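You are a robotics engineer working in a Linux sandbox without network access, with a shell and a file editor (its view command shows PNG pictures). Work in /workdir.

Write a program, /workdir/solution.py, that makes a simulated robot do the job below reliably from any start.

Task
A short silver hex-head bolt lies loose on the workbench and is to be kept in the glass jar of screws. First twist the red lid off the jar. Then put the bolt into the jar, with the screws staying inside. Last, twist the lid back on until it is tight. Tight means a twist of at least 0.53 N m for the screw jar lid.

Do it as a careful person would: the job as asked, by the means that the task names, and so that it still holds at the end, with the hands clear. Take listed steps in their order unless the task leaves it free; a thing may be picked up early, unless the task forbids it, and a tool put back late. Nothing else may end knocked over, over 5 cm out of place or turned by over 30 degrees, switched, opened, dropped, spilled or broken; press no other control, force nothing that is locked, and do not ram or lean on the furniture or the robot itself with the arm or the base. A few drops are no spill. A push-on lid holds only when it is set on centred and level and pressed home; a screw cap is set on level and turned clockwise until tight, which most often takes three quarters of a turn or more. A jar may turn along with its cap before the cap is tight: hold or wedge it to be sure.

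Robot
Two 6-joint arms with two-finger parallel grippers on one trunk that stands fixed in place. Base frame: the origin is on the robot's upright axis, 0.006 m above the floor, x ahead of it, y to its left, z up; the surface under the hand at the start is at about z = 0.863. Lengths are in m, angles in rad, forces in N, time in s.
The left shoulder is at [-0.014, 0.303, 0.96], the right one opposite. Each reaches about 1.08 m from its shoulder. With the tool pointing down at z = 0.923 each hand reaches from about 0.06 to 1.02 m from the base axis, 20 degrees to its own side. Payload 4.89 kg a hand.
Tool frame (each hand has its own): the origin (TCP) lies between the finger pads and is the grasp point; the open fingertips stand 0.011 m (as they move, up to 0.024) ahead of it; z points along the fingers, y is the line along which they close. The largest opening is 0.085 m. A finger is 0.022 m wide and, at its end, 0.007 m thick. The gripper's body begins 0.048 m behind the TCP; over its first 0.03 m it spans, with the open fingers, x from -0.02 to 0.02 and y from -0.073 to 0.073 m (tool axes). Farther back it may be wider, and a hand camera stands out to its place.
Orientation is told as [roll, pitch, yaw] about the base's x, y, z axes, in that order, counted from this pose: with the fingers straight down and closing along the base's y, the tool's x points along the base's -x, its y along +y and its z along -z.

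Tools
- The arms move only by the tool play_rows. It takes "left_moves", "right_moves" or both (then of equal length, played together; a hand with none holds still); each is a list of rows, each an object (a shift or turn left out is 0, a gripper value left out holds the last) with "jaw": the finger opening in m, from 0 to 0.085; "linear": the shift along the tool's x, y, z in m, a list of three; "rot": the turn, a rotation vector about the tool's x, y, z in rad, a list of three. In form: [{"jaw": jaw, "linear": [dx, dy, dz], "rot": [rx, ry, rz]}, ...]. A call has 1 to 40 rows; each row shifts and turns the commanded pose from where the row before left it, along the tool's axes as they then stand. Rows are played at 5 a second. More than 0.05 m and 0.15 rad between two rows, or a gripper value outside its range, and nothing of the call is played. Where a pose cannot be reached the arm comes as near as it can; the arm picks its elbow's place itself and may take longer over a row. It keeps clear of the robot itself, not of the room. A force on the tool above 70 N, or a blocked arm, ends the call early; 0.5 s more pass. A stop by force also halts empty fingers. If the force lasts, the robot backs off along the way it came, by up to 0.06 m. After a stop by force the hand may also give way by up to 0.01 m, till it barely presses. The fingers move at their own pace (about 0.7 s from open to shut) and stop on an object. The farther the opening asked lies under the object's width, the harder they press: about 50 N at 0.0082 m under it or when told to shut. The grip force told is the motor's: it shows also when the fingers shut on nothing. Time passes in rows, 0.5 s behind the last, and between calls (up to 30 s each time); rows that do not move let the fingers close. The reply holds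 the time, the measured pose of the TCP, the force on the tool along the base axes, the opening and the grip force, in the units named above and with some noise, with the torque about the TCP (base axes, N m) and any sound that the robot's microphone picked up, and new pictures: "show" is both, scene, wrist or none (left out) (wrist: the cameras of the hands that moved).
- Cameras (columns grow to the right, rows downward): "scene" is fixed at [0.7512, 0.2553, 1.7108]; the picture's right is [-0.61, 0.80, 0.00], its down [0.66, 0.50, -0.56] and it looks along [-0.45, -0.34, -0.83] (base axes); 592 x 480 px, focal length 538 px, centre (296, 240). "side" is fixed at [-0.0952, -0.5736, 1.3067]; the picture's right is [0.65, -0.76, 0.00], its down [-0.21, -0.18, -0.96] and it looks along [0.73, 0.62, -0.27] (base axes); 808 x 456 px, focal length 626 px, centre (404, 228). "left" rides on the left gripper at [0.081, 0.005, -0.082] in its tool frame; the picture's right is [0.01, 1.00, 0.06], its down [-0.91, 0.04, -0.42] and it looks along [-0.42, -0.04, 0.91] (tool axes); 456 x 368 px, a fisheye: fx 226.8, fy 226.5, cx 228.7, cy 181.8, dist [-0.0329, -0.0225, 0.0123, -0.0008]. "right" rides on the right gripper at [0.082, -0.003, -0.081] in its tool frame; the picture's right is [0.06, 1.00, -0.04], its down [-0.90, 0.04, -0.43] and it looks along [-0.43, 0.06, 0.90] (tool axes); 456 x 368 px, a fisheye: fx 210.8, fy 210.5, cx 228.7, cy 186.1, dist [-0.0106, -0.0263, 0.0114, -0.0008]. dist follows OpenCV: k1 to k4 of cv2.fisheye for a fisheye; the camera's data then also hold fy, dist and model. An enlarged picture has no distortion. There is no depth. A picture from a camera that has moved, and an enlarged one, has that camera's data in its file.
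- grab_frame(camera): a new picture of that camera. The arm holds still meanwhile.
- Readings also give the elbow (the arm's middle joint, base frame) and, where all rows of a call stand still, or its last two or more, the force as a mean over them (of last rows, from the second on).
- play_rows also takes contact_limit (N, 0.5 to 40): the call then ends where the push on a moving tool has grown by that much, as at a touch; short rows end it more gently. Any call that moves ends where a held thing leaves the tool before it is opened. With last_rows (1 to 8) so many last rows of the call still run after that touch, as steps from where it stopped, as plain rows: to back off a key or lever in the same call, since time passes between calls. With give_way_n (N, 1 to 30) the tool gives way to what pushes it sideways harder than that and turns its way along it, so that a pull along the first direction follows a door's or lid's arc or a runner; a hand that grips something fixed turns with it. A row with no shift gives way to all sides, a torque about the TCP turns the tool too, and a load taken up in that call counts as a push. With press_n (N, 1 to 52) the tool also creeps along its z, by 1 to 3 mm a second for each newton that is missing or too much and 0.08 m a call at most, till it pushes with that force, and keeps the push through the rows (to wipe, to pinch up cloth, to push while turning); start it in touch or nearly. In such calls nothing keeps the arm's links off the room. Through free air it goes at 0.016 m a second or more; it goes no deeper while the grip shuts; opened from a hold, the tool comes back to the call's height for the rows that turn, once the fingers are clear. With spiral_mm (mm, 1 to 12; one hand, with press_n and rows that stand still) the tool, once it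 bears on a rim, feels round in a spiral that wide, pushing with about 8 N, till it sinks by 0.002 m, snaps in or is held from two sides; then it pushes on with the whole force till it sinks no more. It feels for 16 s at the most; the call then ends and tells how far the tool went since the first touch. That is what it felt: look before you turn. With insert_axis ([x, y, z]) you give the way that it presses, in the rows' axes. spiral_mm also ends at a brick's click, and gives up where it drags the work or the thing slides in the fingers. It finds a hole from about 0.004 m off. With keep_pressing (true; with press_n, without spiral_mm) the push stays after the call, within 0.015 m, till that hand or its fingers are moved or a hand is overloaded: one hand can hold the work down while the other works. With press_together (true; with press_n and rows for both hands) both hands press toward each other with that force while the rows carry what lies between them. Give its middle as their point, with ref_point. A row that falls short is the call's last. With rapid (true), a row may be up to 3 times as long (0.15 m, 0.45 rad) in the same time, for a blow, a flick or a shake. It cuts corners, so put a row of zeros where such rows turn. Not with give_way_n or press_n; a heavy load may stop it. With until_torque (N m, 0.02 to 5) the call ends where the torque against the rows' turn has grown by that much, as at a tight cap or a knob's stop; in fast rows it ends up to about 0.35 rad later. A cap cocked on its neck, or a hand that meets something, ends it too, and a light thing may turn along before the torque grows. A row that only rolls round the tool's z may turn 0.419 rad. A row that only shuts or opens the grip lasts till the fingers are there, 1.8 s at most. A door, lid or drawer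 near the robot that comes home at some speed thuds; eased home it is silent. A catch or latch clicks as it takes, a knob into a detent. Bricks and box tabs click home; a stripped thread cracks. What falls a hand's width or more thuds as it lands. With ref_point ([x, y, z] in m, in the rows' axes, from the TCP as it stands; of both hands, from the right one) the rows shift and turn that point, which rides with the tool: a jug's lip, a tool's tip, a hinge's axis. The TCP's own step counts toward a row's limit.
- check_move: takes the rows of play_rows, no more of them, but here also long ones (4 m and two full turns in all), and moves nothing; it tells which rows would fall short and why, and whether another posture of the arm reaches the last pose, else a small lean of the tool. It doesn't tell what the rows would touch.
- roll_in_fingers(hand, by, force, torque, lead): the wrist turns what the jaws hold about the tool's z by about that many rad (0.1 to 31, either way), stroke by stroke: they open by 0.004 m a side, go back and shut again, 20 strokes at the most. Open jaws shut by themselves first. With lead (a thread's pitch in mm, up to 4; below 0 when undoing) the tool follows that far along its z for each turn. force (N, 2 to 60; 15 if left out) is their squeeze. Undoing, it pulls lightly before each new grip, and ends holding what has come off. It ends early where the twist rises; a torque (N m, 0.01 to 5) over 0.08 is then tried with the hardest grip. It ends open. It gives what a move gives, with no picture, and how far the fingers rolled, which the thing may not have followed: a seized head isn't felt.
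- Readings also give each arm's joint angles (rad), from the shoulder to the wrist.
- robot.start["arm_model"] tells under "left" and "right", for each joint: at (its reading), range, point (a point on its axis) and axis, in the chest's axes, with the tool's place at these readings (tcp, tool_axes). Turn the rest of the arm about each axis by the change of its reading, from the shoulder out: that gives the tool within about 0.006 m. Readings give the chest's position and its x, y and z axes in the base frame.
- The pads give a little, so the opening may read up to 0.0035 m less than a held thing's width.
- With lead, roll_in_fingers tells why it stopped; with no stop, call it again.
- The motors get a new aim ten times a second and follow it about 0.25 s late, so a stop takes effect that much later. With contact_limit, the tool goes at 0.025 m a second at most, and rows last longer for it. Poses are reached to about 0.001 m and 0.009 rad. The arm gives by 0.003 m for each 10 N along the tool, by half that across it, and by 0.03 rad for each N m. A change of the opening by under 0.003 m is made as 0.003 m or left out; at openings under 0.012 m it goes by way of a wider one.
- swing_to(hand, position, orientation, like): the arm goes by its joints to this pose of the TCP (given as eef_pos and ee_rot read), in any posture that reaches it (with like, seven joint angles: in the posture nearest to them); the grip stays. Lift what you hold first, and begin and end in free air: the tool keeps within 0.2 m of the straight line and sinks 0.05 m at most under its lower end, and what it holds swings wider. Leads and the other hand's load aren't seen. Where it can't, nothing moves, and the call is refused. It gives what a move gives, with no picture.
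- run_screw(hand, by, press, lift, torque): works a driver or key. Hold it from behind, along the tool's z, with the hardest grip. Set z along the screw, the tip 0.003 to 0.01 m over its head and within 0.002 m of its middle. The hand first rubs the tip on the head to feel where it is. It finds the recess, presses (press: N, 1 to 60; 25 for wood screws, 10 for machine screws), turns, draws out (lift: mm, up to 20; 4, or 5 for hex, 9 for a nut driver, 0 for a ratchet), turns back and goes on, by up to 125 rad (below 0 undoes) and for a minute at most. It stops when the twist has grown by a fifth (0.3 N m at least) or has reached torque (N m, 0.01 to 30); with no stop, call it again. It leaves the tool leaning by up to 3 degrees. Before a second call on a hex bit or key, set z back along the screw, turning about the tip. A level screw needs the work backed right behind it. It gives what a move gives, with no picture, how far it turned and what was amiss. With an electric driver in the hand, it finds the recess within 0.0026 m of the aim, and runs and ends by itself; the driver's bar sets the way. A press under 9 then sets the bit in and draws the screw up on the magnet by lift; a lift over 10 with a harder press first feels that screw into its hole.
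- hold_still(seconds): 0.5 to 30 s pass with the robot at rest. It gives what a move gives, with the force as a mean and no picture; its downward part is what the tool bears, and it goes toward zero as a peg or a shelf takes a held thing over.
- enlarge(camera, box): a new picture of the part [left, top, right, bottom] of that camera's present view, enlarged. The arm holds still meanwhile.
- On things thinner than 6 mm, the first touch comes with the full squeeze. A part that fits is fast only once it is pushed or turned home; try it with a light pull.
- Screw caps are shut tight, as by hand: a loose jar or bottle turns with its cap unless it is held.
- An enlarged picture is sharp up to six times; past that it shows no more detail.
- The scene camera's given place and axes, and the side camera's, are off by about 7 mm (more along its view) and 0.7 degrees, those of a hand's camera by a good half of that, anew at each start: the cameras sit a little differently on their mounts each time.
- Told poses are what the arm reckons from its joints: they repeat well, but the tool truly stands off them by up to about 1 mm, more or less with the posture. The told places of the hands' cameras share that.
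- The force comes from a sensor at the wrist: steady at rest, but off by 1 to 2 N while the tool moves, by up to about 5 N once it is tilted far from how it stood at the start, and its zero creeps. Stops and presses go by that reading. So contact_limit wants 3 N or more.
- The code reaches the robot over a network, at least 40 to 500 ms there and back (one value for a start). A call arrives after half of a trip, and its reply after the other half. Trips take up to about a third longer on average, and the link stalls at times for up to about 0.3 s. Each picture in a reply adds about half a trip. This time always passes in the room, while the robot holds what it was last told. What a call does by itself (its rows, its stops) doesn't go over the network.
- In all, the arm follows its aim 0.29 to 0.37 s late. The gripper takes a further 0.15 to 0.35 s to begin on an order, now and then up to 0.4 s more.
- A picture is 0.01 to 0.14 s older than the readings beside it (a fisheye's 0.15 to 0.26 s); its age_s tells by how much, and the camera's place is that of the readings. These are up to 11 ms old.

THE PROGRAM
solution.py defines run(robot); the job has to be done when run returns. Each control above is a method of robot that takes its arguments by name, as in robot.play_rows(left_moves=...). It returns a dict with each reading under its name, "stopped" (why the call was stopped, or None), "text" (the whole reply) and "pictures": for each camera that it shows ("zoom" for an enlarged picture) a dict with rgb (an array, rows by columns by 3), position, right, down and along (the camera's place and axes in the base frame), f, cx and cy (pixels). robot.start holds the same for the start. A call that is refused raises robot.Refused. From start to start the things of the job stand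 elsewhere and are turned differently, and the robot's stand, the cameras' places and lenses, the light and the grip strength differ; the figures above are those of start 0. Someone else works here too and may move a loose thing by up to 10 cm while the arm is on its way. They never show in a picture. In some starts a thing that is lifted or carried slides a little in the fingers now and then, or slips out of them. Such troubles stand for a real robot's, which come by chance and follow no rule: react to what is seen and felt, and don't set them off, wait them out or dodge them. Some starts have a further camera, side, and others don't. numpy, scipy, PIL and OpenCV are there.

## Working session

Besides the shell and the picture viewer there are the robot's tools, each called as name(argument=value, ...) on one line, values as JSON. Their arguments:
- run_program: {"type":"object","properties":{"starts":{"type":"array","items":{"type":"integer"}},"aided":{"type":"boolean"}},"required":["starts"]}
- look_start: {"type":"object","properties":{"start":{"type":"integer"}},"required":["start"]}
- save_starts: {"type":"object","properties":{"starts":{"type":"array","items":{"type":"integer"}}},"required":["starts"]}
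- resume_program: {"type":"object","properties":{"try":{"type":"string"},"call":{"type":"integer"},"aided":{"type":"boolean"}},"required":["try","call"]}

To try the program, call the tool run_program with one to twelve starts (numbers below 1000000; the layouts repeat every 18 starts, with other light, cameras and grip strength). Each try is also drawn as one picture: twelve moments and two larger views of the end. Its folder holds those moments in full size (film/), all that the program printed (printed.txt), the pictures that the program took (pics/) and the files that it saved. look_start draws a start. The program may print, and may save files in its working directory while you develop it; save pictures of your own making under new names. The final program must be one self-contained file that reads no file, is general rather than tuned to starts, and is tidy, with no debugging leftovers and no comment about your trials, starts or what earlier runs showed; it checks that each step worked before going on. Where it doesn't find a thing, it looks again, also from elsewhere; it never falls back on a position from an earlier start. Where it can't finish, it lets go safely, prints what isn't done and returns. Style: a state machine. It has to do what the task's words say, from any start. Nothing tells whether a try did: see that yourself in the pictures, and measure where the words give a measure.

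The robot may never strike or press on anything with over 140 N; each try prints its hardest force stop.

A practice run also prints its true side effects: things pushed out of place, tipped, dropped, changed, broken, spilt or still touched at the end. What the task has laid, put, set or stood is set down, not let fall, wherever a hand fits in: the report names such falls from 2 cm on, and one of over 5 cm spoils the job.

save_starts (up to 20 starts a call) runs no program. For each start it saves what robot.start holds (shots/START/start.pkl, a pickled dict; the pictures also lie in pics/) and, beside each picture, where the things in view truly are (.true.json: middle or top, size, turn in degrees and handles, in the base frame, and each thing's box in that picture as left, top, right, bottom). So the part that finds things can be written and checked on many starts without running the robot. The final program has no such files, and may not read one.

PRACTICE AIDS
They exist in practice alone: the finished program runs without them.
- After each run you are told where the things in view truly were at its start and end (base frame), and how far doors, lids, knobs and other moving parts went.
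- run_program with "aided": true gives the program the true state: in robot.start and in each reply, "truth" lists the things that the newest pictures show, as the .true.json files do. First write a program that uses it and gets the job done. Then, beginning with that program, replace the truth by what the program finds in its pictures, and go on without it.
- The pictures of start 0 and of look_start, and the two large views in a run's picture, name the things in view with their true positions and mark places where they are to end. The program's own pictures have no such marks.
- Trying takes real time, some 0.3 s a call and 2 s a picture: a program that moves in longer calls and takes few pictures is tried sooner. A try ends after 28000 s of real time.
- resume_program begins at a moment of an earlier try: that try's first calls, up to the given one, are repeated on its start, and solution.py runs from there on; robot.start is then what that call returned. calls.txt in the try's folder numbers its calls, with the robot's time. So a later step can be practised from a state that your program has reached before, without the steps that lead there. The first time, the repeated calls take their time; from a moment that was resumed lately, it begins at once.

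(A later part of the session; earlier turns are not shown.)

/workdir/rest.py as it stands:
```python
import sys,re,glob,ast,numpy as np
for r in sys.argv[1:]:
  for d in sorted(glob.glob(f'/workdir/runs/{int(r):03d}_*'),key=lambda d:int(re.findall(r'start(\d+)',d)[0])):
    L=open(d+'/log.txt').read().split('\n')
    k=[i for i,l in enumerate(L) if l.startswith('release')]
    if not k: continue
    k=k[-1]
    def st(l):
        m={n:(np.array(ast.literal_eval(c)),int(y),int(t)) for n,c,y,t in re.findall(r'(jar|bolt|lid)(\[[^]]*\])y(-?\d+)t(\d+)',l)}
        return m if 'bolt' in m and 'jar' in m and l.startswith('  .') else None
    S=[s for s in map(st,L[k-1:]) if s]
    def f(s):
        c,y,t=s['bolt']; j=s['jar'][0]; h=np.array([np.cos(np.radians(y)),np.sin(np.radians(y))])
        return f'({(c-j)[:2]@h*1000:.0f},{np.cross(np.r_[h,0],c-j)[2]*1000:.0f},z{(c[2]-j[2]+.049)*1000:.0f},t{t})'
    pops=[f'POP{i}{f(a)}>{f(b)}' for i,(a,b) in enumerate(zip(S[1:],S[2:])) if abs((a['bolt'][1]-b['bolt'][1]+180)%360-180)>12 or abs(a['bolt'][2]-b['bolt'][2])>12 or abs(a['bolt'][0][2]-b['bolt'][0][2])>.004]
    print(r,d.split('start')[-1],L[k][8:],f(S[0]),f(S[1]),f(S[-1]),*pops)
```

run_program(starts=[119,121,108,124,125,127,128,129,130,131,132,133], aided=true)

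```text
start 119: the program ran to its end; ended at 310 s after 166 calls; force stops 0; side effects: none; picture: runs/032_start119/film.png
truly, at the start (base frame, m): screw jar middle [0.462, -0.19, 0.923], turned -172.0 degrees; short hex bolt middle [0.596, 0.393, 0.882], turned 130.0 degrees; screw jar lid middle [0.462, -0.19, 0.968], turned -172.0 degrees
truly, at the end (base frame, m): screw jar middle [0.461, -0.19, 0.923], turned -171.0 degrees; short hex bolt middle [0.453, -0.188, 0.903], turned 113.0 degrees; screw jar lid middle [0.461, -0.19, 0.968], turned -135.0 degrees; cork sanding block middle [0.709, -0.316, 0.89], turned 7.0 degrees; pine block middle [0.755, -0.219, 0.894], turned -9.0 degrees; oak block middle [0.76, -0.129, 0.894], turned -2.0 degrees
truly, parts that move: cordless screwdriver bit turns from 0 (shut) to 360 (open) degrees: -0 at the start, -0 to -0 on the way, -0 at the end; joiner bench bit drawer slides from 0 (shut) to 336 (open) mm: 0 at the start, 0 to 0 on the way, 0 at the end; joiner bench fixings drawer slides from 0 (shut) to 336 (open) mm: 0 at the start, 0 to 0 on the way, 0 at the end; joiner bench marking drawer slides from 0 (shut) to 336 (open) mm: 0 at the start, 0 to 0 on the way, 0 at the end; beech marking gauge stem slides from -40 (shut) to 40 (open) mm: 0 at the start, 0 to 0 on the way, 0 at the end; walnut peg slides from 0 (shut) to 21 (open) mm: 0 at the start, 0 to 0 on the way, 0 at the end; zinc hinge screw head turns from 0 (shut) to 2880 (open) degrees: 0 at the start, 0 to 0 on the way, 0 at the end; zinc hinge screw slides from 0 (shut) to 16 (open) mm: 0 at the start, 0 to 0 on the way, 0 at the end
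Done: the bolt is in the jar and the lid is tight.

start 121: the program ran to its end; ended at 309 s after 151 calls; force stops 0; side effects: none; picture: runs/032_start121/film.png
truly, at the start (base frame, m): screw jar middle [0.619, -0.341, 0.918], turned 129.0 degrees; short hex bolt middle [0.534, 0.265, 0.877], turned -81.0 degrees; screw jar lid middle [0.619, -0.341, 0.963], turned 129.0 degrees
truly, at the end (base frame, m): screw jar middle [0.618, -0.341, 0.918], turned 128.0 degrees; short hex bolt middle [0.621, -0.346, 0.897], turned -87.0 degrees; screw jar lid middle [0.618, -0.341, 0.963], turned 102.0 degrees; cork sanding block middle [0.76, -0.442, 0.885], turned 10.0 degrees; pine block middle [0.8, -0.342, 0.889], turned -6.0 degrees; oak block middle [0.8, -0.252, 0.889], turned 1.0 degrees; cordless screwdriver bit middle [0.883, -0.513, 1.034], turned to -0.0 degrees (shut 0.0, open 360.0); beech block middle [0.8, -0.162, 0.889], turned 4.0 degrees
truly, parts that move: cordless screwdriver bit turns from 0 (shut) to 360 (open) degrees: -0 at the start, -0 to -0 on the way, -0 at the end; joiner bench fixings drawer slides from 0 (shut) to 336 (open) mm: 0 at the start, 0 to 0 on the way, 0 at the end; joiner bench bit drawer slides from 0 (shut) to 336 (open) mm: 0 at the start, 0 to 0 on the way, 0 at the end; steel nail slides from 0 (shut) to 21 (open) mm: 0 at the start, 0 to 0 on the way, 0 at the end; joiner bench marking drawer slides from 0 (shut) to 336 (open) mm: 0 at the start, 0 to 0 on the way, 0 at the end; walnut peg slides from 0 (shut) to 21 (open) mm: 0 at the start, 0 to 0 on the way, 0 at the end; copper nail slides from 0 (shut) to 21 (open) mm: 0 at the start, 0 to 0 on the way, 0 at the end; zinc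 hinge screw head turns from 0 (shut) to 2880 (open) degrees: 0 at the start, 0 to 0 on the way, 0 at the end
Done: the bolt is in the jar and the lid is tight.

start 108: the program ran to its end; ended at 342 s after 163 calls; force stops 0; side effects: none; picture: runs/032_start108/film.png
truly, at the start (base frame, m): screw jar middle [0.507, -0.188, 0.912], turned -164.0 degrees; short hex bolt middle [0.499, 0.186, 0.871], turned 39.0 degrees; screw jar lid middle [0.507, -0.188, 0.957], turned -164.0 degrees; cordless screwdriver bit middle [0.73, -0.43, 1.028], turned to -0.0 degrees (shut 0.0, open 360.0); cork sanding block middle [0.606, -0.359, 0.879], turned 10.0 degrees; pine block middle [0.646, -0.259, 0.883], turned -6.0 degrees; steel nail middle [0.666, 0.286, 0.926], slid to 0.0 (shut 0.0, open 0.021); oak block middle [0.657, -0.169, 0.883], turned 2.0 degrees; beech block middle [0.646, -0.079, 0.883], turned 4.0 degrees; joiner mallet middle [0.791, 0.012, 0.891], turned 175.0 degrees; copper nail middle [0.666, 0.356, 0.926], slid to 0.0 (shut 0.0, open 0.021); nailing block middle [0.666, 0.321, 0.888], turned 90.0 degrees; cross-pein hammer middle [0.798, 0.156, 0.875], turned -177.0 degrees; wooden smoothing plane middle [0.666, -0.559, 0.918], turned 95.0 degrees
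truly, at the end (base frame, m): screw jar middle [0.506, -0.188, 0.912], turned -165.0 degrees; short hex bolt middle [0.507, -0.183, 0.895], turned 69.0 degrees; screw jar lid middle [0.506, -0.188, 0.957], turned -114.0 degrees; oak block middle [0.657, -0.169, 0.883], turned 2.0 degrees; pine block middle [0.646, -0.259, 0.883], turned -6.0 degrees; beech block middle [0.646, -0.079, 0.883], turned 4.0 degrees; cork sanding block middle [0.606, -0.359, 0.879], turned 10.0 degrees; cordless screwdriver bit middle [0.73, -0.43, 1.028], turned to -0.0 degrees (shut 0.0, open 360.0); steel nail middle [0.666, 0.286, 0.926], slid to 0.0 (shut 0.0, open 0.021); copper nail middle [0.666, 0.356, 0.926], slid to 0.0 (shut 0.0, open 0.021); joiner mallet middle [0.791, 0.012, 0.891], turned 175.0 degrees; nailing block middle [0.666, 0.321, 0.888], turned 90.0 degrees
truly, parts that move: cordless screwdriver bit turns from 0 (shut) to 360 (open) degrees: -0 at the start, -0 to -0 on the way, -0 at the end; steel nail slides from 0 (shut) to 21 (open) mm: 0 at the start, 0 to 0 on the way, 0 at the end; copper nail slides from 0 (shut) to 21 (open) mm: 0 at the start, 0 to 0 on the way, 0 at the end; cordless screwdriver trigger slides from 0 (shut) to 8 (open) mm: -0 at the start, -0 to -0 on the way, -0 at the end; joiner bench bit drawer slides from 0 (shut) to 336 (open) mm: 0 at the start, 0 to 0 on the way, 0 at the end; joiner bench fixings drawer slides from 0 (shut) to 336 (open) mm: 0 at the start, 0 to 0 on the way, 0 at the end; walnut peg slides from 0 (shut) to 21 (open) mm: 0 at the start, 0 to 0 on the way, 0 at the end; zinc hinge screw head turns from 0 (shut) to 2880 (open) degrees: 0 at the start, 0 to 0 on the way, 0 at the end
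Done: the bolt is in the jar and the lid is tight.

start 124: the program ran to its end; ended at 289 s after 131 calls; force stops 0; side effects: none; picture: runs/032_start124/film.png
truly, at the start (base frame, m): screw jar middle [0.56, -0.172, 0.923], turned -73.0 degrees; short hex bolt middle [0.562, 0.063, 0.882], turned 147.0 degrees; cordless screwdriver bit middle [0.757, -0.52, 1.039], turned to -0.0 degrees (shut 0.0, open 360.0); screw jar lid middle [0.56, -0.172, 0.968], turned -73.0 degrees; cork sanding block middle [0.641, -0.437, 0.89], turned 4.0 degrees; pine block middle [0.69, -0.342, 0.894], turned -11.0 degrees; oak block middle [0.699, -0.252, 0.894], turned -4.0 degrees; wooden smoothing plane middle [0.681, -0.642, 0.929], turned 89.0 degrees; wood screws box middle [0.975, -0.426, 1.25], turned -101.0 degrees; panel pins box middle [0.955, -0.533, 1.245], turned -92.0 degrees; beech block middle [0.689, -0.151, 0.894], turned -17.0 degrees
truly, at the end (base frame, m): screw jar middle [0.56, -0.173, 0.923], turned -75.0 degrees; short hex bolt middle [0.563, -0.165, 0.904], turned 112.0 degrees; screw jar lid middle [0.56, -0.173, 0.968], turned -23.0 degrees; beech block middle [0.689, -0.151, 0.894], turned -17.0 degrees; oak block middle [0.699, -0.252, 0.894], turned -4.0 degrees; pine block middle [0.69, -0.342, 0.894], turned -11.0 degrees; cork sanding block middle [0.641, -0.437, 0.89], turned 4.0 degrees; joiner mallet middle [0.861, -0.086, 0.902], turned 169.0 degrees; cordless screwdriver bit middle [0.757, -0.52, 1.039], turned to -0.0 degrees (shut 0.0, open 360.0)
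truly, parts that move: cordless screwdriver bit turns from 0 (shut) to 360 (open) degrees: -0 at the start, -0 to -0 on the way, -0 at the end; steel nail slides from 0 (shut) to 21 (open) mm: 0 at the start, 0 to 0 on the way, 0 at the end; joiner bench bit drawer slides from 0 (shut) to 336 (open) mm: 0 at the start, 0 to 0 on the way, 0 at the end; joiner bench fixings drawer slides from 0 (shut) to 336 (open) mm: 0 at the start, 0 to 0 on the way, 0 at the end; copper nail slides from 0 (shut) to 21 (open) mm: 0 at the start, 0 to 0 on the way, 0 at the end; walnut peg slides from 0 (shut) to 21 (open) mm: 0 at the start, 0 to 0 on the way, 0 at the end
Done: the bolt is in the jar and the lid is tight.

start 125: the program ran to its end; ended at 345 s after 151 calls; force stops 0; side effects: none; picture: runs/032_start125/film.png
truly, at the start (base frame, m): screw jar middle [0.501, -0.148, 0.925], turned 141.0 degrees; short hex bolt middle [0.631, 0.212, 0.884], turned 176.0 degrees; screw jar lid middle [0.501, -0.148, 0.97], turned 141.0 degrees; cordless screwdriver bit middle [0.75, -0.429, 1.041], turned to -0.0 degrees (shut 0.0, open 360.0); cork sanding block middle [0.631, -0.35, 0.892], turned 6.0 degrees; pine block middle [0.677, -0.253, 0.896], turned -9.0 degrees; oak block middle [0.654, -0.161, 0.896], turned 2.0 degrees; beech block middle [0.655, -0.072, 0.896], turned 2.0 degrees
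truly, at the end (base frame, m): screw jar middle [0.501, -0.149, 0.925], turned 142.0 degrees; short hex bolt middle [0.501, -0.141, 0.905], turned 102.0 degrees; screw jar lid middle [0.501, -0.149, 0.97], turned -171.0 degrees; oak block middle [0.654, -0.161, 0.896], turned 2.0 degrees; beech block middle [0.655, -0.072, 0.896], turned 2.0 degrees; pine block middle [0.677, -0.253, 0.896], turned -9.0 degrees; cork sanding block middle [0.631, -0.35, 0.892], turned 6.0 degrees; cordless screwdriver bit middle [0.75, -0.429, 1.041], turned to -0.0 degrees (shut 0.0, open 360.0); joiner mallet middle [0.779, 0.018, 0.991], turned -9.0 degrees
truly, parts that move: cordless screwdriver bit turns from 0 (shut) to 360 (open) degrees: -0 at the start, -0 to -0 on the way, -0 at the end; joiner bench bit drawer slides from 0 (shut) to 336 (open) mm: 0 at the start, 0 to 0 on the way, 0 at the end; joiner bench fixings drawer slides from 0 (shut) to 336 (open) mm: 0 at the start, 0 to 0 on the way, 0 at the end; steel nail slides from 0 (shut) to 21 (open) mm: 0 at the start, 0 to 0 on the way, 0 at the end; copper nail slides from 0 (shut) to 21 (open) mm: 0 at the start, 0 to 0 on the way, 0 at the end; joiner bench marking drawer slides from 0 (shut) to 336 (open) mm: 0 at the start, 0 to 0 on the way, 0 at the end; walnut peg slides from 0 (shut) to 21 (open) mm: 0 at the start, 0 to 0 on the way, 0 at the end
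Done: the bolt is in the jar and the lid is tight.

start 127: the program ran to its end; ended at 267 s after 129 calls; force stops 0; side effects: none; picture: runs/032_start127/film.png
truly, at the start (base frame, m): screw jar middle [0.42, -0.247, 0.925], turned 34.0 degrees; short hex bolt middle [0.459, 0.03, 0.884], turned 51.0 degrees; cordless screwdriver bit middle [0.663, -0.482, 1.041], turned to -0.0 degrees (shut 0.0, open 360.0); cordless drill bit middle [0.621, -0.751, 1.041], turned to 0.0 degrees (shut 0.0, open 360.0); screw jar lid middle [0.42, -0.247, 0.97], turned 34.0 degrees; wooden smoothing plane middle [0.588, -0.605, 0.931], turned 90.0 degrees; cork sanding block middle [0.546, -0.4, 0.892], turned 5.0 degrees; beech block middle [0.611, -0.125, 0.896], turned -1.0 degrees; pine block middle [0.595, -0.304, 0.896], turned -11.0 degrees; moisture meter switch middle [0.511, -0.804, 0.915], turned to 0.0 degrees (shut 0.0, open 90.0); cordless screwdriver trigger middle [0.781, -0.565, 0.997], slid to -0.0 (shut 0.0, open 0.008); cordless screwdriver middle [0.767, -0.555, 0.972], turned 145.0 degrees; moisture meter middle [0.552, -0.8, 0.889], turned 5.0 degrees; oak block middle [0.603, -0.215, 0.896], turned -3.0 degrees; joiner mallet middle [0.764, -0.047, 0.904], turned 170.0 degrees
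truly, at the end (base frame, m): screw jar middle [0.42, -0.247, 0.925], turned 35.0 degrees; short hex bolt middle [0.427, -0.243, 0.906], turned 44.0 degrees; screw jar lid middle [0.42, -0.247, 0.97], turned 84.0 degrees; oak block middle [0.603, -0.215, 0.896], turned -3.0 degrees; pine block middle [0.595, -0.304, 0.896], turned -11.0 degrees; cork sanding block middle [0.546, -0.4, 0.892], turned 5.0 degrees; beech block middle [0.611, -0.125, 0.896], turned -1.0 degrees; cordless screwdriver bit middle [0.663, -0.482, 1.041], turned to -0.0 degrees (shut 0.0, open 360.0); nailing block middle [0.666, 0.272, 0.901], turned 85.0 degrees
truly, parts that move: cordless screwdriver bit turns from 0 (shut) to 360 (open) degrees: -0 at the start, -0 to -0 on the way, -0 at the end; cordless drill bit turns from 0 (shut) to 360 (open) degrees: 0 at the start, 0 to 0 on the way, 0 at the end; moisture meter switch turns from 0 (shut) to 90 (open) degrees: 0 at the start, 0 to 0 on the way, 0 at the end; cordless screwdriver trigger slides from 0 (shut) to 8 (open) mm: -0 at the start, -0 to -0 on the way, -0 at the end; copper nail slides from 0 (shut) to 21 (open) mm: 0 at the start, 0 to 0 on the way, 0 at the end; steel nail slides from 0 (shut) to 21 (open) mm: 0 at the start, 0 to 0 on the way, 0 at the end; joiner bench bit drawer slides from 0 (shut) to 336 (open) mm: 0 at the start, 0 to 0 on the way, 0 at the end; joiner bench fixings drawer slides from 0 (shut) to 336 (open) mm: 0 at the start, 0 to 0 on the way, 0 at the end
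Done: the bolt is in the jar and the lid is tight.

start 128: the program ran to its end; ended at 288 s after 131 calls; force stops 0; side effects: none; picture: runs/032_start128/film.png
truly, at the start (base frame, m): screw jar middle [0.501, 0.032, 0.92], turned 70.0 degrees; short hex bolt middle [0.677, 0.156, 0.88], turned 160.0 degrees; screw jar lid middle [0.501, 0.032, 0.965], turned 70.0 degrees; nailing block middle [0.784, 0.439, 0.896], turned 96.0 degrees
truly, at the end (base frame, m): screw jar middle [0.499, 0.031, 0.92], turned 68.0 degrees; short hex bolt middle [0.499, 0.042, 0.9], turned 153.0 degrees; screw jar lid middle [0.499, 0.031, 0.965], turned 119.0 degrees; beech block middle [0.806, 0.039, 0.891], turned 10.0 degrees; oak block middle [0.815, -0.05, 0.891], turned 8.0 degrees
truly, parts that move: joiner bench bit drawer slides from 0 (shut) to 336 (open) mm: 0 at the start, 0 to 0 on the way, 0 at the end; steel nail slides from 0 (shut) to 21 (open) mm: 0 at the start, 0 to 0 on the way, 0 at the end; joiner bench marking drawer slides from 0 (shut) to 336 (open) mm: 0 at the start, 0 to 0 on the way, 0 at the end; copper nail slides from 0 (shut) to 21 (open) mm: 0 at the start, 0 to 0 on the way, 0 at the end; zinc hinge screw slides from 0 (shut) to 16 (open) mm: 0 at the start, 0 to 0 on the way, 0 at the end
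Done: the bolt is in the jar and the lid is tight.

start 129: the program ran to its end; ended at 282 s after 158 calls; force stops 0; side effects: none; picture: runs/032_start129/film.png
truly, at the start (base frame, m): screw jar middle [0.487, -0.042, 0.916], turned -4.0 degrees; short hex bolt middle [0.543, 0.345, 0.876], turned 102.0 degrees; screw jar lid middle [0.487, -0.042, 0.961], turned -4.0 degrees; oak block middle [0.738, -0.109, 0.887], turned 4.0 degrees; pine block middle [0.742, -0.199, 0.887], turned -3.0 degrees; steel nail middle [0.735, 0.346, 0.93], slid to 0.0 (shut 0.0, open 0.021); beech block middle [0.733, -0.02, 0.887], turned 7.0 degrees; cork sanding block middle [0.707, -0.301, 0.883], turned 13.0 degrees; copper nail middle [0.732, 0.416, 0.93], slid to 0.0 (shut 0.0, open 0.021)
truly, at the end (base frame, m): screw jar middle [0.487, -0.043, 0.916], turned -5.0 degrees; short hex bolt middle [0.501, -0.041, 0.896], turned 88.0 degrees; screw jar lid middle [0.487, -0.043, 0.961], turned 55.0 degrees; beech block middle [0.733, -0.02, 0.887], turned 7.0 degrees; oak block middle [0.738, -0.109, 0.887], turned 4.0 degrees; pine block middle [0.742, -0.199, 0.887], turned -3.0 degrees; cork sanding block middle [0.707, -0.301, 0.883], turned 13.0 degrees
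truly, parts that move: steel nail slides from 0 (shut) to 21 (open) mm: 0 at the start, 0 to 0 on the way, 0 at the end; copper nail slides from 0 (shut) to 21 (open) mm: 0 at the start, 0 to 0 on the way, 0 at the end; cordless screwdriver bit turns from 0 (shut) to 360 (open) degrees: -0 at the start, -0 to -0 on the way, -0 at the end; joiner bench bit drawer slides from 0 (shut) to 336 (open) mm: 0 at the start, 0 to 0 on the way, 0 at the end; joiner bench fixings drawer slides from 0 (shut) to 336 (open) mm: 0 at the start, 0 to 0 on the way, 0 at the end; joiner bench marking drawer slides from 0 (shut) to 336 (open) mm: 0 at the start, 0 to 0 on the way, 0 at the end; zinc hinge screw head turns from 0 (shut) to 2880 (open) degrees: 0 at the start, 0 to 0 on the way, 0 at the end; zinc hinge screw slides from 0 (shut) to 16 (open) mm: 0 at the start, 0 to 0 on the way, 0 at the end
Done: the bolt is in the jar and the lid is tight.

start 130: the program ran to its end; ended at 297 s after 132 calls; force stops 0; side effects: none; picture: runs/032_start130/film.png
truly, at the start (base frame, m): screw jar middle [0.486, -0.072, 0.916], turned -137.0 degrees; short hex bolt middle [0.624, 0.118, 0.875], turned 141.0 degrees; cordless screwdriver bit middle [0.729, -0.412, 1.032], turned to -0.0 degrees (shut 0.0, open 360.0); cork sanding block middle [0.608, -0.336, 0.883], turned 8.0 degrees; screw jar lid middle [0.486, -0.072, 0.961], turned -137.0 degrees; pine block middle [0.651, -0.238, 0.887], turned -7.0 degrees; oak block middle [0.654, -0.148, 0.887], turned 0.0 degrees; wooden smoothing plane middle [0.661, -0.538, 0.922], turned 93.0 degrees; beech block middle [0.658, -0.058, 0.887], turned 2.0 degrees; cordless screwdriver middle [0.837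, -0.479, 0.963], turned 148.0 degrees; cordless drill bit middle [0.701, -0.682, 1.032], turned to 0.0 degrees (shut 0.0, open 360.0); wood screws box middle [0.989, -0.305, 1.242], turned -98.0 degrees
truly, at the end (base frame, m): screw jar middle [0.486, -0.073, 0.916], turned -138.0 degrees; short hex bolt middle [0.48, -0.068, 0.899], turned 104.0 degrees; screw jar lid middle [0.486, -0.073, 0.961], turned -100.0 degrees; oak block middle [0.654, -0.148, 0.887], turned 0.0 degrees; beech block middle [0.658, -0.058, 0.887], turned 2.0 degrees; pine block middle [0.651, -0.238, 0.887], turned -7.0 degrees; cork sanding block middle [0.608, -0.336, 0.883], turned 8.0 degrees; joiner mallet middle [0.806, 0.029, 0.895], turned 173.0 degrees; steel nail middle [0.69, 0.306, 0.93], slid to 0.0 (shut 0.0, open 0.021); copper nail middle [0.692, 0.376, 0.93], slid to 0.0 (shut 0.0, open 0.021); cordless screwdriver bit middle [0.729, -0.412, 1.032], turned to -0.0 degrees (shut 0.0, open 360.0)
truly, parts that move: cordless screwdriver bit turns from 0 (shut) to 360 (open) degrees: -0 at the start, -0 to -0 on the way, -0 at the end; cordless drill bit turns from 0 (shut) to 360 (open) degrees: 0 at the start, 0 to 0 on the way, 0 at the end; steel nail slides from 0 (shut) to 21 (open) mm: 0 at the start, 0 to 0 on the way, 0 at the end; copper nail slides from 0 (shut) to 21 (open) mm: 0 at the start, 0 to 0 on the way, 0 at the end; joiner bench bit drawer slides from 0 (shut) to 336 (open) mm: 0 at the start, 0 to 0 on the way, 0 at the end; joiner bench marking drawer slides from 0 (shut) to 336 (open) mm: 0 at the start, 0 to 0 on the way, 0 at the end; walnut peg slides from 0 (shut) to 21 (open) mm: 0 at the start, 0 to 0 on the way, 0 at the end
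Done: the bolt is in the jar and the lid is tight.

start 131: the program ran to its end; ended at 425 s after 184 calls; force stops 0; side effects: none; picture: runs/032_start131/film.png
truly, at the start (base frame, m): screw jar middle [0.529, 0.017, 0.917], turned -99.0 degrees; short hex bolt middle [0.534, 0.183, 0.876], turned -110.0 degrees; screw jar lid middle [0.529, 0.017, 0.962], turned -99.0 degrees; steel nail middle [0.823, 0.206, 0.931], slid to 0.0 (shut 0.0, open 0.021); copper nail middle [0.824, 0.276, 0.931], slid to 0.0 (shut 0.0, open 0.021); nailing block middle [0.824, 0.241, 0.893], turned 90.0 degrees
truly, at the end (base frame, m): screw jar middle [0.529, 0.017, 0.917], turned -99.0 degrees; short hex bolt middle [0.535, 0.022, 0.898], turned 82.0 degrees; screw jar lid middle [0.529, 0.017, 0.962], turned -46.0 degrees; beech block middle [0.801, -0.159, 0.888], turned 3.0 degrees
truly, parts that move: steel nail slides from 0 (shut) to 21 (open) mm: 0 at the start, 0 to 0 on the way, 0 at the end; copper nail slides from 0 (shut) to 21 (open) mm: 0 at the start, 0 to 0 on the way, 0 at the end; joiner bench bit drawer slides from 0 (shut) to 336 (open) mm: 0 at the start, 0 to 0 on the way, 0 at the end; joiner bench fixings drawer slides from 0 (shut) to 336 (open) mm: 0 at the start, 0 to 0 on the way, 0 at the end; joiner bench marking drawer slides from 0 (shut) to 336 (open) mm: 0 at the start, 0 to 0 on the way, 0 at the end; zinc hinge screw head turns from 0 (shut) to 2880 (open) degrees: 0 at the start, 0 to 0 on the way, 0 at the end; zinc hinge screw slides from 0 (shut) to 16 (open) mm: 0 at the start, 0 to 0 on the way, 0 at the end; walnut peg slides from 0 (shut) to 21 (open) mm: 0 at the start, 0 to 0 on the way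, 0 at the end
Done: the bolt is in the jar and the lid is tight.

start 132: the program ran to its end; ended at 290 s after 143 calls; force stops 0; side effects: none; picture: runs/032_start132/film.png
truly, at the start (base frame, m): screw jar middle [0.587, 0.004, 0.925], turned 162.0 degrees; short hex bolt middle [0.617, 0.187, 0.884], turned 169.0 degrees; screw jar lid middle [0.587, 0.004, 0.97], turned 162.0 degrees; copper nail middle [0.662, 0.34, 0.938], slid to 0.0 (shut 0.0, open 0.021); steel nail middle [0.716, 0.295, 0.938], slid to 0.0 (shut 0.0, open 0.021); nailing block middle [0.689, 0.318, 0.901], turned 140.0 degrees; oak block middle [0.654, -0.216, 0.896], turned -2.0 degrees; cross-pein hammer middle [0.828, 0.097, 0.888], turned 179.0 degrees; joiner mallet middle [0.751, -0.036, 0.991], turned -9.0 degrees; pine block middle [0.647, -0.306, 0.896], turned -10.0 degrees; beech block middle [0.684, -0.127, 0.896], turned -10.0 degrees
truly, at the end (base frame, m): screw jar middle [0.587, 0.004, 0.925], turned 161.0 degrees; short hex bolt middle [0.578, 0.006, 0.905], turned 118.0 degrees; screw jar lid middle [0.587, 0.004, 0.97], turned -150.0 degrees; beech block middle [0.684, -0.127, 0.896], turned -10.0 degrees; joiner mallet middle [0.751, -0.036, 0.991], turned -9.0 degrees; oak block middle [0.654, -0.216, 0.896], turned -2.0 degrees; cross-pein hammer middle [0.828, 0.097, 0.888], turned 179.0 degrees; pine block middle [0.647, -0.306, 0.896], turned -10.0 degrees; copper nail middle [0.662, 0.34, 0.938], slid to 0.0 (shut 0.0, open 0.021); steel nail middle [0.716, 0.295, 0.938], slid to 0.0 (shut 0.0, open 0.021); nailing block middle [0.689, 0.318, 0.901], turned 140.0 degrees
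truly, parts that move: copper nail slides from 0 (shut) to 21 (open) mm: 0 at the start, 0 to 0 on the way, 0 at the end; steel nail slides from 0 (shut) to 21 (open) mm: 0 at the start, 0 to 0 on the way, 0 at the end; cordless screwdriver bit turns from 0 (shut) to 360 (open) degrees: -0 at the start, -0 to -0 on the way, -0 at the end; small wedge drawer slides from 0 (shut) to 115 (open) mm: 0 at the start, 0 to 0 on the way, 0 at the end; walnut peg slides from 0 (shut) to 21 (open) mm: 0 at the start, 0 to 0 on the way, 0 at the end; small knob drawer slides from 0 (shut) to 115 (open) mm: 0 at the start, 0 to 0 on the way, 0 at the end; joiner bench marking drawer slides from 0 (shut) to 336 (open) mm: 0 at the start, 0 to 0 on the way, 0 at the end; zinc hinge screw head turns from 0 (shut) to 2880 (open) degrees: 0 at the start, 0 to 0 on the way, 0 at the end
Done: the bolt is in the jar and the lid is tight.

start 133: the program ran to its end; ended at 335 s after 162 calls; force stops 0; side effects: none; picture: runs/032_start133/film.png
truly, at the start (base frame, m): screw jar middle [0.613, 0.095, 0.922], turned 22.0 degrees; short hex bolt middle [0.642, 0.176, 0.881], turned 143.0 degrees; screw jar lid middle [0.613, 0.095, 0.967], turned 22.0 degrees; copper nail middle [0.79, 0.334, 0.936], slid to 0.0 (shut 0.0, open 0.021); steel nail middle [0.798, 0.265, 0.936], slid to 0.0 (shut 0.0, open 0.021)
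truly, at the end (base frame, m): screw jar middle [0.613, 0.094, 0.922], turned 20.0 degrees; short hex bolt middle [0.606, 0.092, 0.902], turned -149.0 degrees; screw jar lid middle [0.613, 0.094, 0.967], turned 74.0 degrees; steel nail middle [0.798, 0.265, 0.936], slid to 0.0 (shut 0.0, open 0.021); beech block middle [0.815, -0.101, 0.893], turned 10.0 degrees; joiner mallet middle [0.89, 0.004, 0.988], turned 1.0 degrees; nailing block middle [0.794, 0.299, 0.898], turned 96.0 degrees; copper nail middle [0.79, 0.334, 0.936], slid to 0.0 (shut 0.0, open 0.021); oak block middle [0.824, -0.19, 0.893], turned 7.0 degrees; cross-pein hammer middle [0.942, 0.148, 0.885], turned -171.0 degrees
truly, parts that move: copper nail slides from 0 (shut) to 21 (open) mm: 0 at the start, 0 to 0 on the way, 0 at the end; steel nail slides from 0 (shut) to 21 (open) mm: 0 at the start, 0 to 0 on the way, 0 at the end; joiner bench bit drawer slides from 0 (shut) to 336 (open) mm: 0 at the start, 0 to 0 on the way, 0 at the end; small wedge drawer slides from 0 (shut) to 115 (open) mm: 0 at the start, 0 to 0 on the way, 0 at the end; walnut peg slides from 0 (shut) to 21 (open) mm: 0 at the start, 0 to 0 on the way, 0 at the end; small jig knob drawer slides from 0 (shut) to 115 (open) mm: 0 at the start, 0 to 0 on the way, 0 at the end; zinc hinge screw head turns from 0 (shut) to 2880 (open) degrees: 0 at the start, 0 to 0 on the way, 0 at the end
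Done: the bolt is in the jar and the lid is tight.
```

```bash
cd /workdir; python3 sm.py 32 | cut -c1-420; python3 rest.py 32
```

```text
108 sv mj hj un pk RECOVER SEEK_LID lk lb RL lb tb in lk tl lk se ti fi  tw ['1.16 19 4.81'] seat [3.4] slid [] add ['1.06', '1.08'] !EXTRA #47 {'heard': 'thud'}  15 (left hand): the held thing left the tool t 340.5 OK
119 sv mj hj un pk lk lb RL lb tb in lk tl lk se ti fi  tw ['1.20 26 4.77'] seat [11.9, 11.9, 4.3] slid [[0, 0, -5, -6]] add ['0.71', '0.70'] boltMOVED0.04@64 !EXTRA #113 {'the left tool went since the first touch': [0.0002, 0.0001, -0.0075]}  3 (left hand): it sank an t 309.5 OK
121 sv mj hj un pk lk lb tb in RECOVER lk lb tb in lk tl lk se ti fi  tw ['1.14 6 4.76'] seat [2.4] slid [] add ['0.14', '0.92', '0.91'] jarMOVED0.15@30 lidMOVED0.15@30 jarMOVED0.15@136 boltMOVED0.15@136 lidMOVED0.15@136 !EXTRA #67 {}  3 (left hand): the held thing left the tool t 308.2 OK
124 sv mj hj un pk lk lb tb in lk tl lk se ti fi  tw ['1.15 6 4.77'] seat [2.9] slid [[0, 0, -6, -5]] add ['1.02', '1.01'] t 288.1 OK
125 sv mj hj un pk lk lb RL lb tb in lk tl lk se ti fi  tw ['1.12 6 4.77'] seat [11.7, 11.7, 3.2] slid [] add ['0.82', '0.84'] boltMOVED0.07@68 !EXTRA #118 {'the left tool went since the first touch': [0.0017, 0.0002, -0.0001]} None !lag [ 0.0018 -0.0001 -0.0085] t 344.6 OK
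127 sv mj hj un pk lk lb tb in lk tl lk se ti fi  tw ['1.13 6 4.77'] seat [3.1] slid [] add ['1.06', '1.03'] t 266.7 OK
128 sv mj hj un pk lk lb tb in lk tl lk se ti fi  tw ['1.02 5 4.75'] seat [11.9, 11.7, 3.3] slid [] add ['0.63', '0.67'] !EXTRA #101 {'the left tool went since the first touch': [-0.0027, 0.0009, 0.0002]}  3 (left hand): it sank an t 287.1 OK
129 sv mj hj un pk lk lb RL lb tb in lk tl lk se ti fi  tw ['1.05 21 4.77'] seat [2.1] slid [] add ['1.11', '1.10'] boltMOVED0.03@66 t 281.9 OK
130 sv mj hj un pk lk lb tb in lk tl lk se ti fi  tw ['1.12 6 4.77'] seat [3.3] slid [] add ['0.77', '0.72'] t 296.0 OK
131 sv mj hj un pk lk lb RL RECOVER lk lb RL lb tb RECOVER lk lb tb in lk tl lk se ti fi  tw ['1.06 6 4.77'] seat [3.0] slid [] add ['0.08', '0.12', '1.01', '1.02'] !EXTRA #65 {}  13 (left hand): the held thing left the tool !EXTRA #95 {}  3 (left hand): the held thing left the tool t 423.6 OK
132 sv mj hj un pk lk lb RL lb tb in lk tl lk se ti fi  tw ['1.12 6 4.81'] seat [2.4] slid [[0, 0, 1, -31]] add ['1.01', '0.99'] t 289.3 OK
133 sv mj hj un pk lk lb tb in lk tl lk se ti fi  tw ['1.04 32 4.77'] seat [2.6] slid [] add ['1.01', '0.99'] t 333.3 OK
32 108 0.0880 (-6,0,z60,t49) (4,2,z32,t14) (5,1,z32,t13)
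32 119 0.0880 (-8,1,z60,t49) (6,5,z30,t28) (5,7,z29,t25)
32 121 0.0880 (-7,-1,z57,t53) (6,3,z30,t30) (5,3,z28,t28)
32 124 0.0880 (-7,0,z59,t52) (7,-5,z31,t22) (6,-6,z30,t27)
32 125 0.0880 (-6,1,z61,t49) (7,-0,z30,t14) (8,-2,z29,t17)
32 127 0.0880 (-7,0,z59,t49) (7,-3,z31,t8) (8,-2,z30,t7)
32 128 0.0880 (-8,0,z59,t49) (6,-3,z31,t15) (5,-10,z29,t26)
32 129 0.0880 (-6,1,z60,t48) (4,-13,z28,t35) (2,-14,z29,t56)
32 130 0.0880 (-6,0,z59,t49) (6,3,z34,t18) (6,5,z32,t14)
32 131 0.0880 (-6,2,z59,t49) (7,-4,z31,t19) (6,-5,z30,t16)
32 132 0.0880 (-6,-1,z57,t49) (7,6,z29,t5) (6,7,z29,t6)
32 133 0.0880 (-6,-0,z60,t49) (7,-2,z36,t51) (7,-2,z29,t78) POP0(7,-2,z36,t51)>(7,1,z34,t76)
```

```bash
cd /workdir; S='s/stopped in row ([0-9]+) \([a-z]+ hand\): the (torque|force)[^j]*/\2\1 /; s/bolt\[[^ ]* [^ ]* [^ ]*//; s/, /,/g; s/([^0-9])0\./\1./g'; grep -B3 -A14 "STATE park_lid" runs/032_start108/log.txt | sed -E "$S" | cut -c1-230 | head -20; cat lifts.py | head -30; grep -l "left the tool" runs/0{10,11,13,18,19,25,30,32}_*/log.txt | wc -l;  ls -d runs/0{10,11,13,18,19,25,30,32}_* | wc -l; for f in $(grep -l "FAULT drop_\(park\|seat\)" runs/*/log.txt); do echo $f $(grep -A3 "FAULT drop_\(park\|seat\)" $f | grep -o "FAULT drop[a-z_]* [0-9.]*\|STATE recover.*" | sed 's/STATE recover.*jar/jar/; s/bolt.*lid/lid/'); done
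```

```text
  .44 97.6 l n10 [.5072,-.1877,.9736] q6 -2.433 w.0612 g77.6 f[-.2,.2,2.6] tz-.07   jar[.507,-.188,.912]y-164t0   lid[.507,-.188,.957]y-147t0
  .45 106.4 l n39 [.5072,-.188,.9767] q6 2.902 w.0612 g77.2 f[-.4,-.3,.2] tz.01   jar[.507,-.188,.912]y-164t0   lid[.507,-.188,.96]y159t0
  .46 108.8 l n7 [.5075,-.1878,1.0025] q6 2.901 w.0612 g77.2 f[.2,-.4,-.6] tz.02   jar[.507,-.188,.912]y-164t0   lid[.507,-.188,.986]y159t0
STATE park_lid  #46 t=108.8  jar[.507,-.188,.912]y-164t0   lid[.507,-.188,.986]y159t0
  .47 112.8 l n20 [.584,.0325,.9865] q6 2.871 w.0504 g.1 f[.2,.1,.6] tz.02 stopped in row 15 (left hand): the held thing left the tool; the commanded pose is now the measured one  jar[.507,-.188,.912]y-164t0   lid[.504,-.052,.871]
  !EXTRA #47 {'heard': 'thud'} stopped in row 15 (left hand): the held thing left the tool; the commanded pose is now the measured one
STATE recover  #47 t=112.8  jar[.507,-.188,.912]y-164t0   lid[.504,-.052,.871]y167t0
  .48 115.7 l n10 [.5839,.0327,1.0462] q6 2.871 w.0504 g.0 f[.0,-.1,-.1] tz.01   jar[.507,-.188,.912]y-164t0   lid[.504,-.052,.871]y167t0
  .49 118.0 l n3 [.5839,.0327,1.0462] q6 2.871 w.0264 g.1 f[-.4,-.3,.0] tz.02   jar[.507,-.188,.912]y-164t0   lid[.504,-.052,.871]y167t0
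STATE seek_lid  #49 t=118.0  jar[.507,-.188,.912]y-164t0   lid[.504,-.052,.871]y167t0
  .50 120.6 l n8 [.4605,-.1189,1.0924] q6 2.822 w.0264 g.0 f[-.1,.1,.3] tz.01   jar[.507,-.188,.912]y-164t0   lid[.504,-.052,.871]y167t0
  .51 122.2 l n3 [.4616,-.119,1.0916] q6 2.829 w.0264 g.1 f[-.2,.0,.1] tz.02   jar[.507,-.188,.912]y-164t0   lid[.504,-.052,.871]y167t0
measured fit_circle [ .5076 -.1869  .9715]
STATE look_into_jar  #55 t=122.2  jar[.507,-.188,.912]y-164t0   lid[.504,-.052,.871]y167t0
  .56 127.3 l n11 [.5571,-.1207,1.0669] q6 1.517 w.0264 g.0 f[-.3,.1,.7] tz.03   jar[.507,-.188,.912]y-164t0   lid[.504,-.052,.871]y167t0
  .57 128.9 l n3 [.5556,-.1202,1.068] q6 1.517 w.0264 g.1 f[.2,.0,.3] tz.03   jar[.507,-.188,.912]y-164t0   lid[.504,-.052,.871]y167t0
measured fit_circle [ .5076 -.1877  .9475]
STATE locate_bolt  #59 t=128.9  jar[.507,-.188,.912]y-164t0   lid[.504,-.052,.871]y167t0
import sys,re,glob
# per try: each hold by the left hand: state, width, seconds, lost?
for d in sorted(sum([glob.glob(f'runs/{int(r):03d}_*') for r in sys.argv[1:]],[])):
    L=open(d+'/log.txt').read().split('\n'); st='';cur=None;out=[];inj=False
    for l in L:
        if l.startswith('STATE'): st=l.split()[1]
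        if l.startswith('!FAULT drop'): inj=True
        if l.startswith('slid'):
            v=[round(float(x)*1000) for x in l[5:].strip('[] ').split()]
            if max(map(abs,v[:3]))>1: out.append(f'slid{v}')
        m=re.match(r'  \.(\d+) ([\d.]+) l .* w([\d.-]+) g([\d.-]+)',l)
        if not m: continue
        t,w,g=map(float,m.groups()[1:])
        if g>10 and w>.004:
            if cur is None: cur=[st,w,t]
            cur[0]=st
        elif cur:
            lost='left the tool' in l or (g>10 and w<.004)
            if cur[0] not in('unscrew','tighten'): out.append(f"{cur[0][:4]}:{cur[1]*1000:.0f}mm/{t-cur[2]:.0f}s{'(inj)' if inj else '/LOST' if lost else ''}")
            cur=None;inj=False
    if any('LOST' in o or 'slid' in o for o in out): print(d[5:],*out)
9
83
runs/014_start20/log.txt FAULT drop_park_lid 0.3000
runs/014_start24/log.txt FAULT drop_seat_lid 0.9000 jar[0.587, 0.004, 0.925]y162t0 lid[0.579, 0.027, 0.97]y99t43
runs/014_start27/log.txt FAULT drop_park_lid 0.0500 jar[0.59, -0.113, 0.91]y152t0 lid[0.59, -0.113, 0.958]y113t0
runs/014_start30/log.txt FAULT drop_seat_lid 0.1000
runs/024_start20/log.txt FAULT drop_park_lid 0.3000
runs/024_start24/log.txt FAULT drop_seat_lid 0.9000
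runs/024_start28/log.txt FAULT drop_seat_lid 0.5000
runs/024_start33/log.txt FAULT drop_seat_lid 0.3000
```

```bash
cd /workdir/dev && wc -l p*.py && cat build.sh && cat p0_head.py p1_kin.py
```

```text
  111 p0_head.py
   64 p1_kin.py
  360 p2_vis.py
  172 p3_hand.py
  822 p4_job.py
   14 plan.py
 1543 total
#!/bin/bash
# build.sh [extra.py] : dev build ; build.sh final : clean build
cd /workdir/dev
cat p0_head.py p1_kin.py p2_vis.py p3_hand.py p4_job.py devtail.py > sol.py
if [ "$1" = final ]; then cat p0_head.py p1_kin.py p2_vis.py p3_hand.py p4_job.py | grep -v '# DEV$' > ../solution.py
else cat sol.py $1 > ../solution.py; fi
python3 -m py_compile ../solution.py && wc -l ../solution.py
"""Put the loose hex bolt into the jar of screws and screw the lid back on tight.

One hand, the holder, grips the jar from the side. The other, the worker, twists the lid off and
sets it down, takes the bolt so that it hangs head down, lowers it into the jar, and twists the
lid back on.
Lengths are in m, angles in rad, forces in N; places are in the base frame.
"""
import math
from collections import Counter

import cv2
import numpy as np
from scipy.ndimage import map_coordinates, maximum_filter1d
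from scipy.optimize import least_squares, minimize
from scipy.spatial.distance import cdist
from scipy.spatial.transform import Rotation

# Nominal sizes of the things; heights count from the bench top.
BENCH_Z = 0.868
JAR_RADIUS, RING_TOP, SCREWS_TOP = 0.036, 0.085, 0.035
LID_TOP, LID_RADIUS, LID_HEIGHT = 0.102, 0.0305, 0.015
BOLT_LENGTH, SHANK, HEAD, HEAD_LENGTH = 0.047, 0.010, 0.017, 0.007
THREAD_LEAD = 0.004 / (2 * math.pi)
TIGHT, TIGHTEN_TO = 0.53, 1.0

# How the things are taken.
HOLD_HEIGHT, HOLD_DIP, HOLD_STANDOFF, JAR_SHUT = 0.059, 0.05, 0.07, 0.05
LID_GRIP, LID_OPEN, LID_SHUT = 0.009, 0.076, 0.05
BOLT_GRIP, BOLT_LEAN, PLAY = 0.020, 0.85, 0.016
FINGERTIP, FINGER_HALF_WIDTH = 0.024, 0.011
LOOK_HEIGHT = 0.12

# The part of the bench that is searched, and a neutral colour for its wood.
AREA_MIDDLE, AREA_HALF = np.array([0.58, 0.0]), np.array([0.30, 0.62])
WOOD = np.array([200.0, 165.0, 130.0])

UP = np.array([0.0, 0.0, 1.0])
DOWN = np.diag([-1.0, 1.0, -1.0])


class Stuck(Exception):
    """The job can't be carried on."""


class Slipped(Exception):
    """What the worker carried has left its fingers."""


# ---------------------------------------------------------------- geometry

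def unit(v):
    return np.asarray(v, float) / np.linalg.norm(v)


def wrap(a):
    return (a + math.pi) % (2 * math.pi) - math.pi


def heading(a):
    return np.array([math.cos(a), math.sin(a), 0.0])


def at_height(p, z):
    return np.array([p[0], p[1], z])


def apart(a, b):
    """Distance as seen from above."""
    return np.linalg.norm(np.asarray(a)[..., :2] - np.asarray(b)[..., :2], axis=-1)


def turn(vector):
    """Rotation matrix of a rotation vector."""
    return cv2.Rodrigues(np.asarray(vector, float))[0]


def turn_between(a, b):
    """Rotation vector, in the axes of a, that turns a into b."""
    return Rotation.from_matrix(a.T @ b).as_rotvec()


def tool_axes(yaw, lean=0.0):
    """Fingers down, camera opposite to the heading yaw; the wrist then leans over toward that heading."""
    return turn(UP * yaw) @ turn([0, lean, 0]) @ DOWN


def fingertip(opening):
    """How far the fingertips stand ahead of the TCP; they swing back as they open."""
    return FINGERTIP - 0.013 * ((opening - 0.01) / 0.075) ** 2


def gap_between(a, b):
    """Least distance between two sets of balls, each ball given as x, y, z, radius."""
    return np.min(cdist(a[:, :3], b[:, :3]) - a[:, 3:] - b[:, 3])


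def stands(bolt):
    """A bolt is given as x, y, z and the heading from head to tip, which is nan if it stands on its head."""
    return math.isnan(bolt[3])


def bolt_balls(bolt):
    steps = np.outer([0.0, 0.018, 0.036], UP) if stands(bolt) else np.outer([-0.018, 0.0, 0.018], heading(bolt[3]))
    return np.c_[bolt[:3] + steps, [0.009, 0.006, 0.006]]


def lid_balls(top):
    radius = LID_HEIGHT / 2
    return np.array([[*(top - UP * radius + (LID_RADIUS - radius) * heading(a)), radius] for a in np.arange(12) * math.pi / 6])


class Kinematics:
    """Closed-form kinematics of one arm, from the robot's own arm model."""

    def __init__(self, model, chest, chest_axes):
        axes = np.array(chest_axes, float).T
        self.at = np.array(model["at"], float)
        self.range = np.array(model["range"], float)
        self.point = np.array(model["point"]) @ axes.T + chest
        self.axis = np.array(model["axis"]) @ axes.T
        self.tcp = axes @ model["tcp"] + chest
        self.tool = axes @ np.array(model["tool_axes"]).T
        p, a = self.point, self.axis
        self.across = unit(a[1] * [1, 1, 0])
        self.out = np.cross(self.across, UP)
        self.upper = self.in_plane(p[3] - p[1])
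        self.fore = self.in_plane(p[4] - p[3])
        self.offset = (p[5] - p[0]) @ self.across
        self.link = (p[6] - p[5]) @ a[5]
        self.length = (self.tcp - p[5]) @ self.tool[:, 2]

    def in_plane(self, v):
        return complex(v @ self.out, v[2])

    def forward(self, q):
        """Points on the joint axes, the TCP and the tool axes at these readings."""
        R, t, points = np.eye(3), np.zeros(3), []
        for p, a, d in zip(self.point, self.axis, np.asarray(q) - self.at):
            points.append(R @ p + t)
            step = turn(a * d)
            R, t = R @ step, t + R @ (p - step @ p)
        return np.array(points), R @ self.tcp + t, R @ self.tool

    def inverse(self, position, R, flip=1):
        """Readings for a pose with the elbow up, or None; flip picks one of the two wrist postures."""
        a = self.axis
        wrist = position - self.length * R[:, 2] - self.point[0]
        radius = math.hypot(wrist[0], wrist[1])
        if radius < abs(self.offset) + 0.02:
            return None
        pan = math.atan2(wrist[1], wrist[0]) - math.asin(self.offset / radius) - math.atan2(self.out[1], self.out[0])
        back = turn(-UP * pan)
        wrist, R = back @ wrist, back @ R
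        link = np.cross(self.across, R[:, 2])
        if np.linalg.norm(link) < 1e-3:
            return None
        link = unit(link) * flip * np.sign(np.cross(self.across, self.tool[:, 2]) @ a[5])
        goal = self.in_plane(wrist - self.link * link)
        bend = (abs(goal) ** 2 - abs(self.upper) ** 2 - abs(self.fore) ** 2) / (2 * abs(self.upper) * abs(self.fore))
        if abs(bend) > 1:
            return None
        elbow = math.acos(bend) + np.angle(self.fore / self.upper)
        shoulder = np.angle((self.upper + self.fore * np.exp(-1j * elbow)) / goal)
        pitch = np.angle(self.in_plane(a[5]) / self.in_plane(link))
        R = turn(-self.across * pitch) @ R
        swing = math.atan2(np.cross(self.tool[:, 2], R[:, 2]) @ a[5], self.tool[:, 2] @ R[:, 2])
        R = turn(-a[5] * swing) @ R
        roll = math.atan2(np.cross(self.tool[:, 0], R[:, 0]) @ a[6], self.tool[:, 0] @ R[:, 0])
        sign = np.sign(a @ self.across)
        q = self.at + [pan * np.sign(a[0][2]), shoulder, 0, elbow * sign[3], (pitch - shoulder - elbow) * sign[4], swing, roll]
        middle = self.range.mean(1)
        q = middle + wrap(q - middle)
        return q if np.all((q >= self.range[:, 0] - 1e-9) & (q <= self.range[:, 1] + 1e-9)) else None
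```

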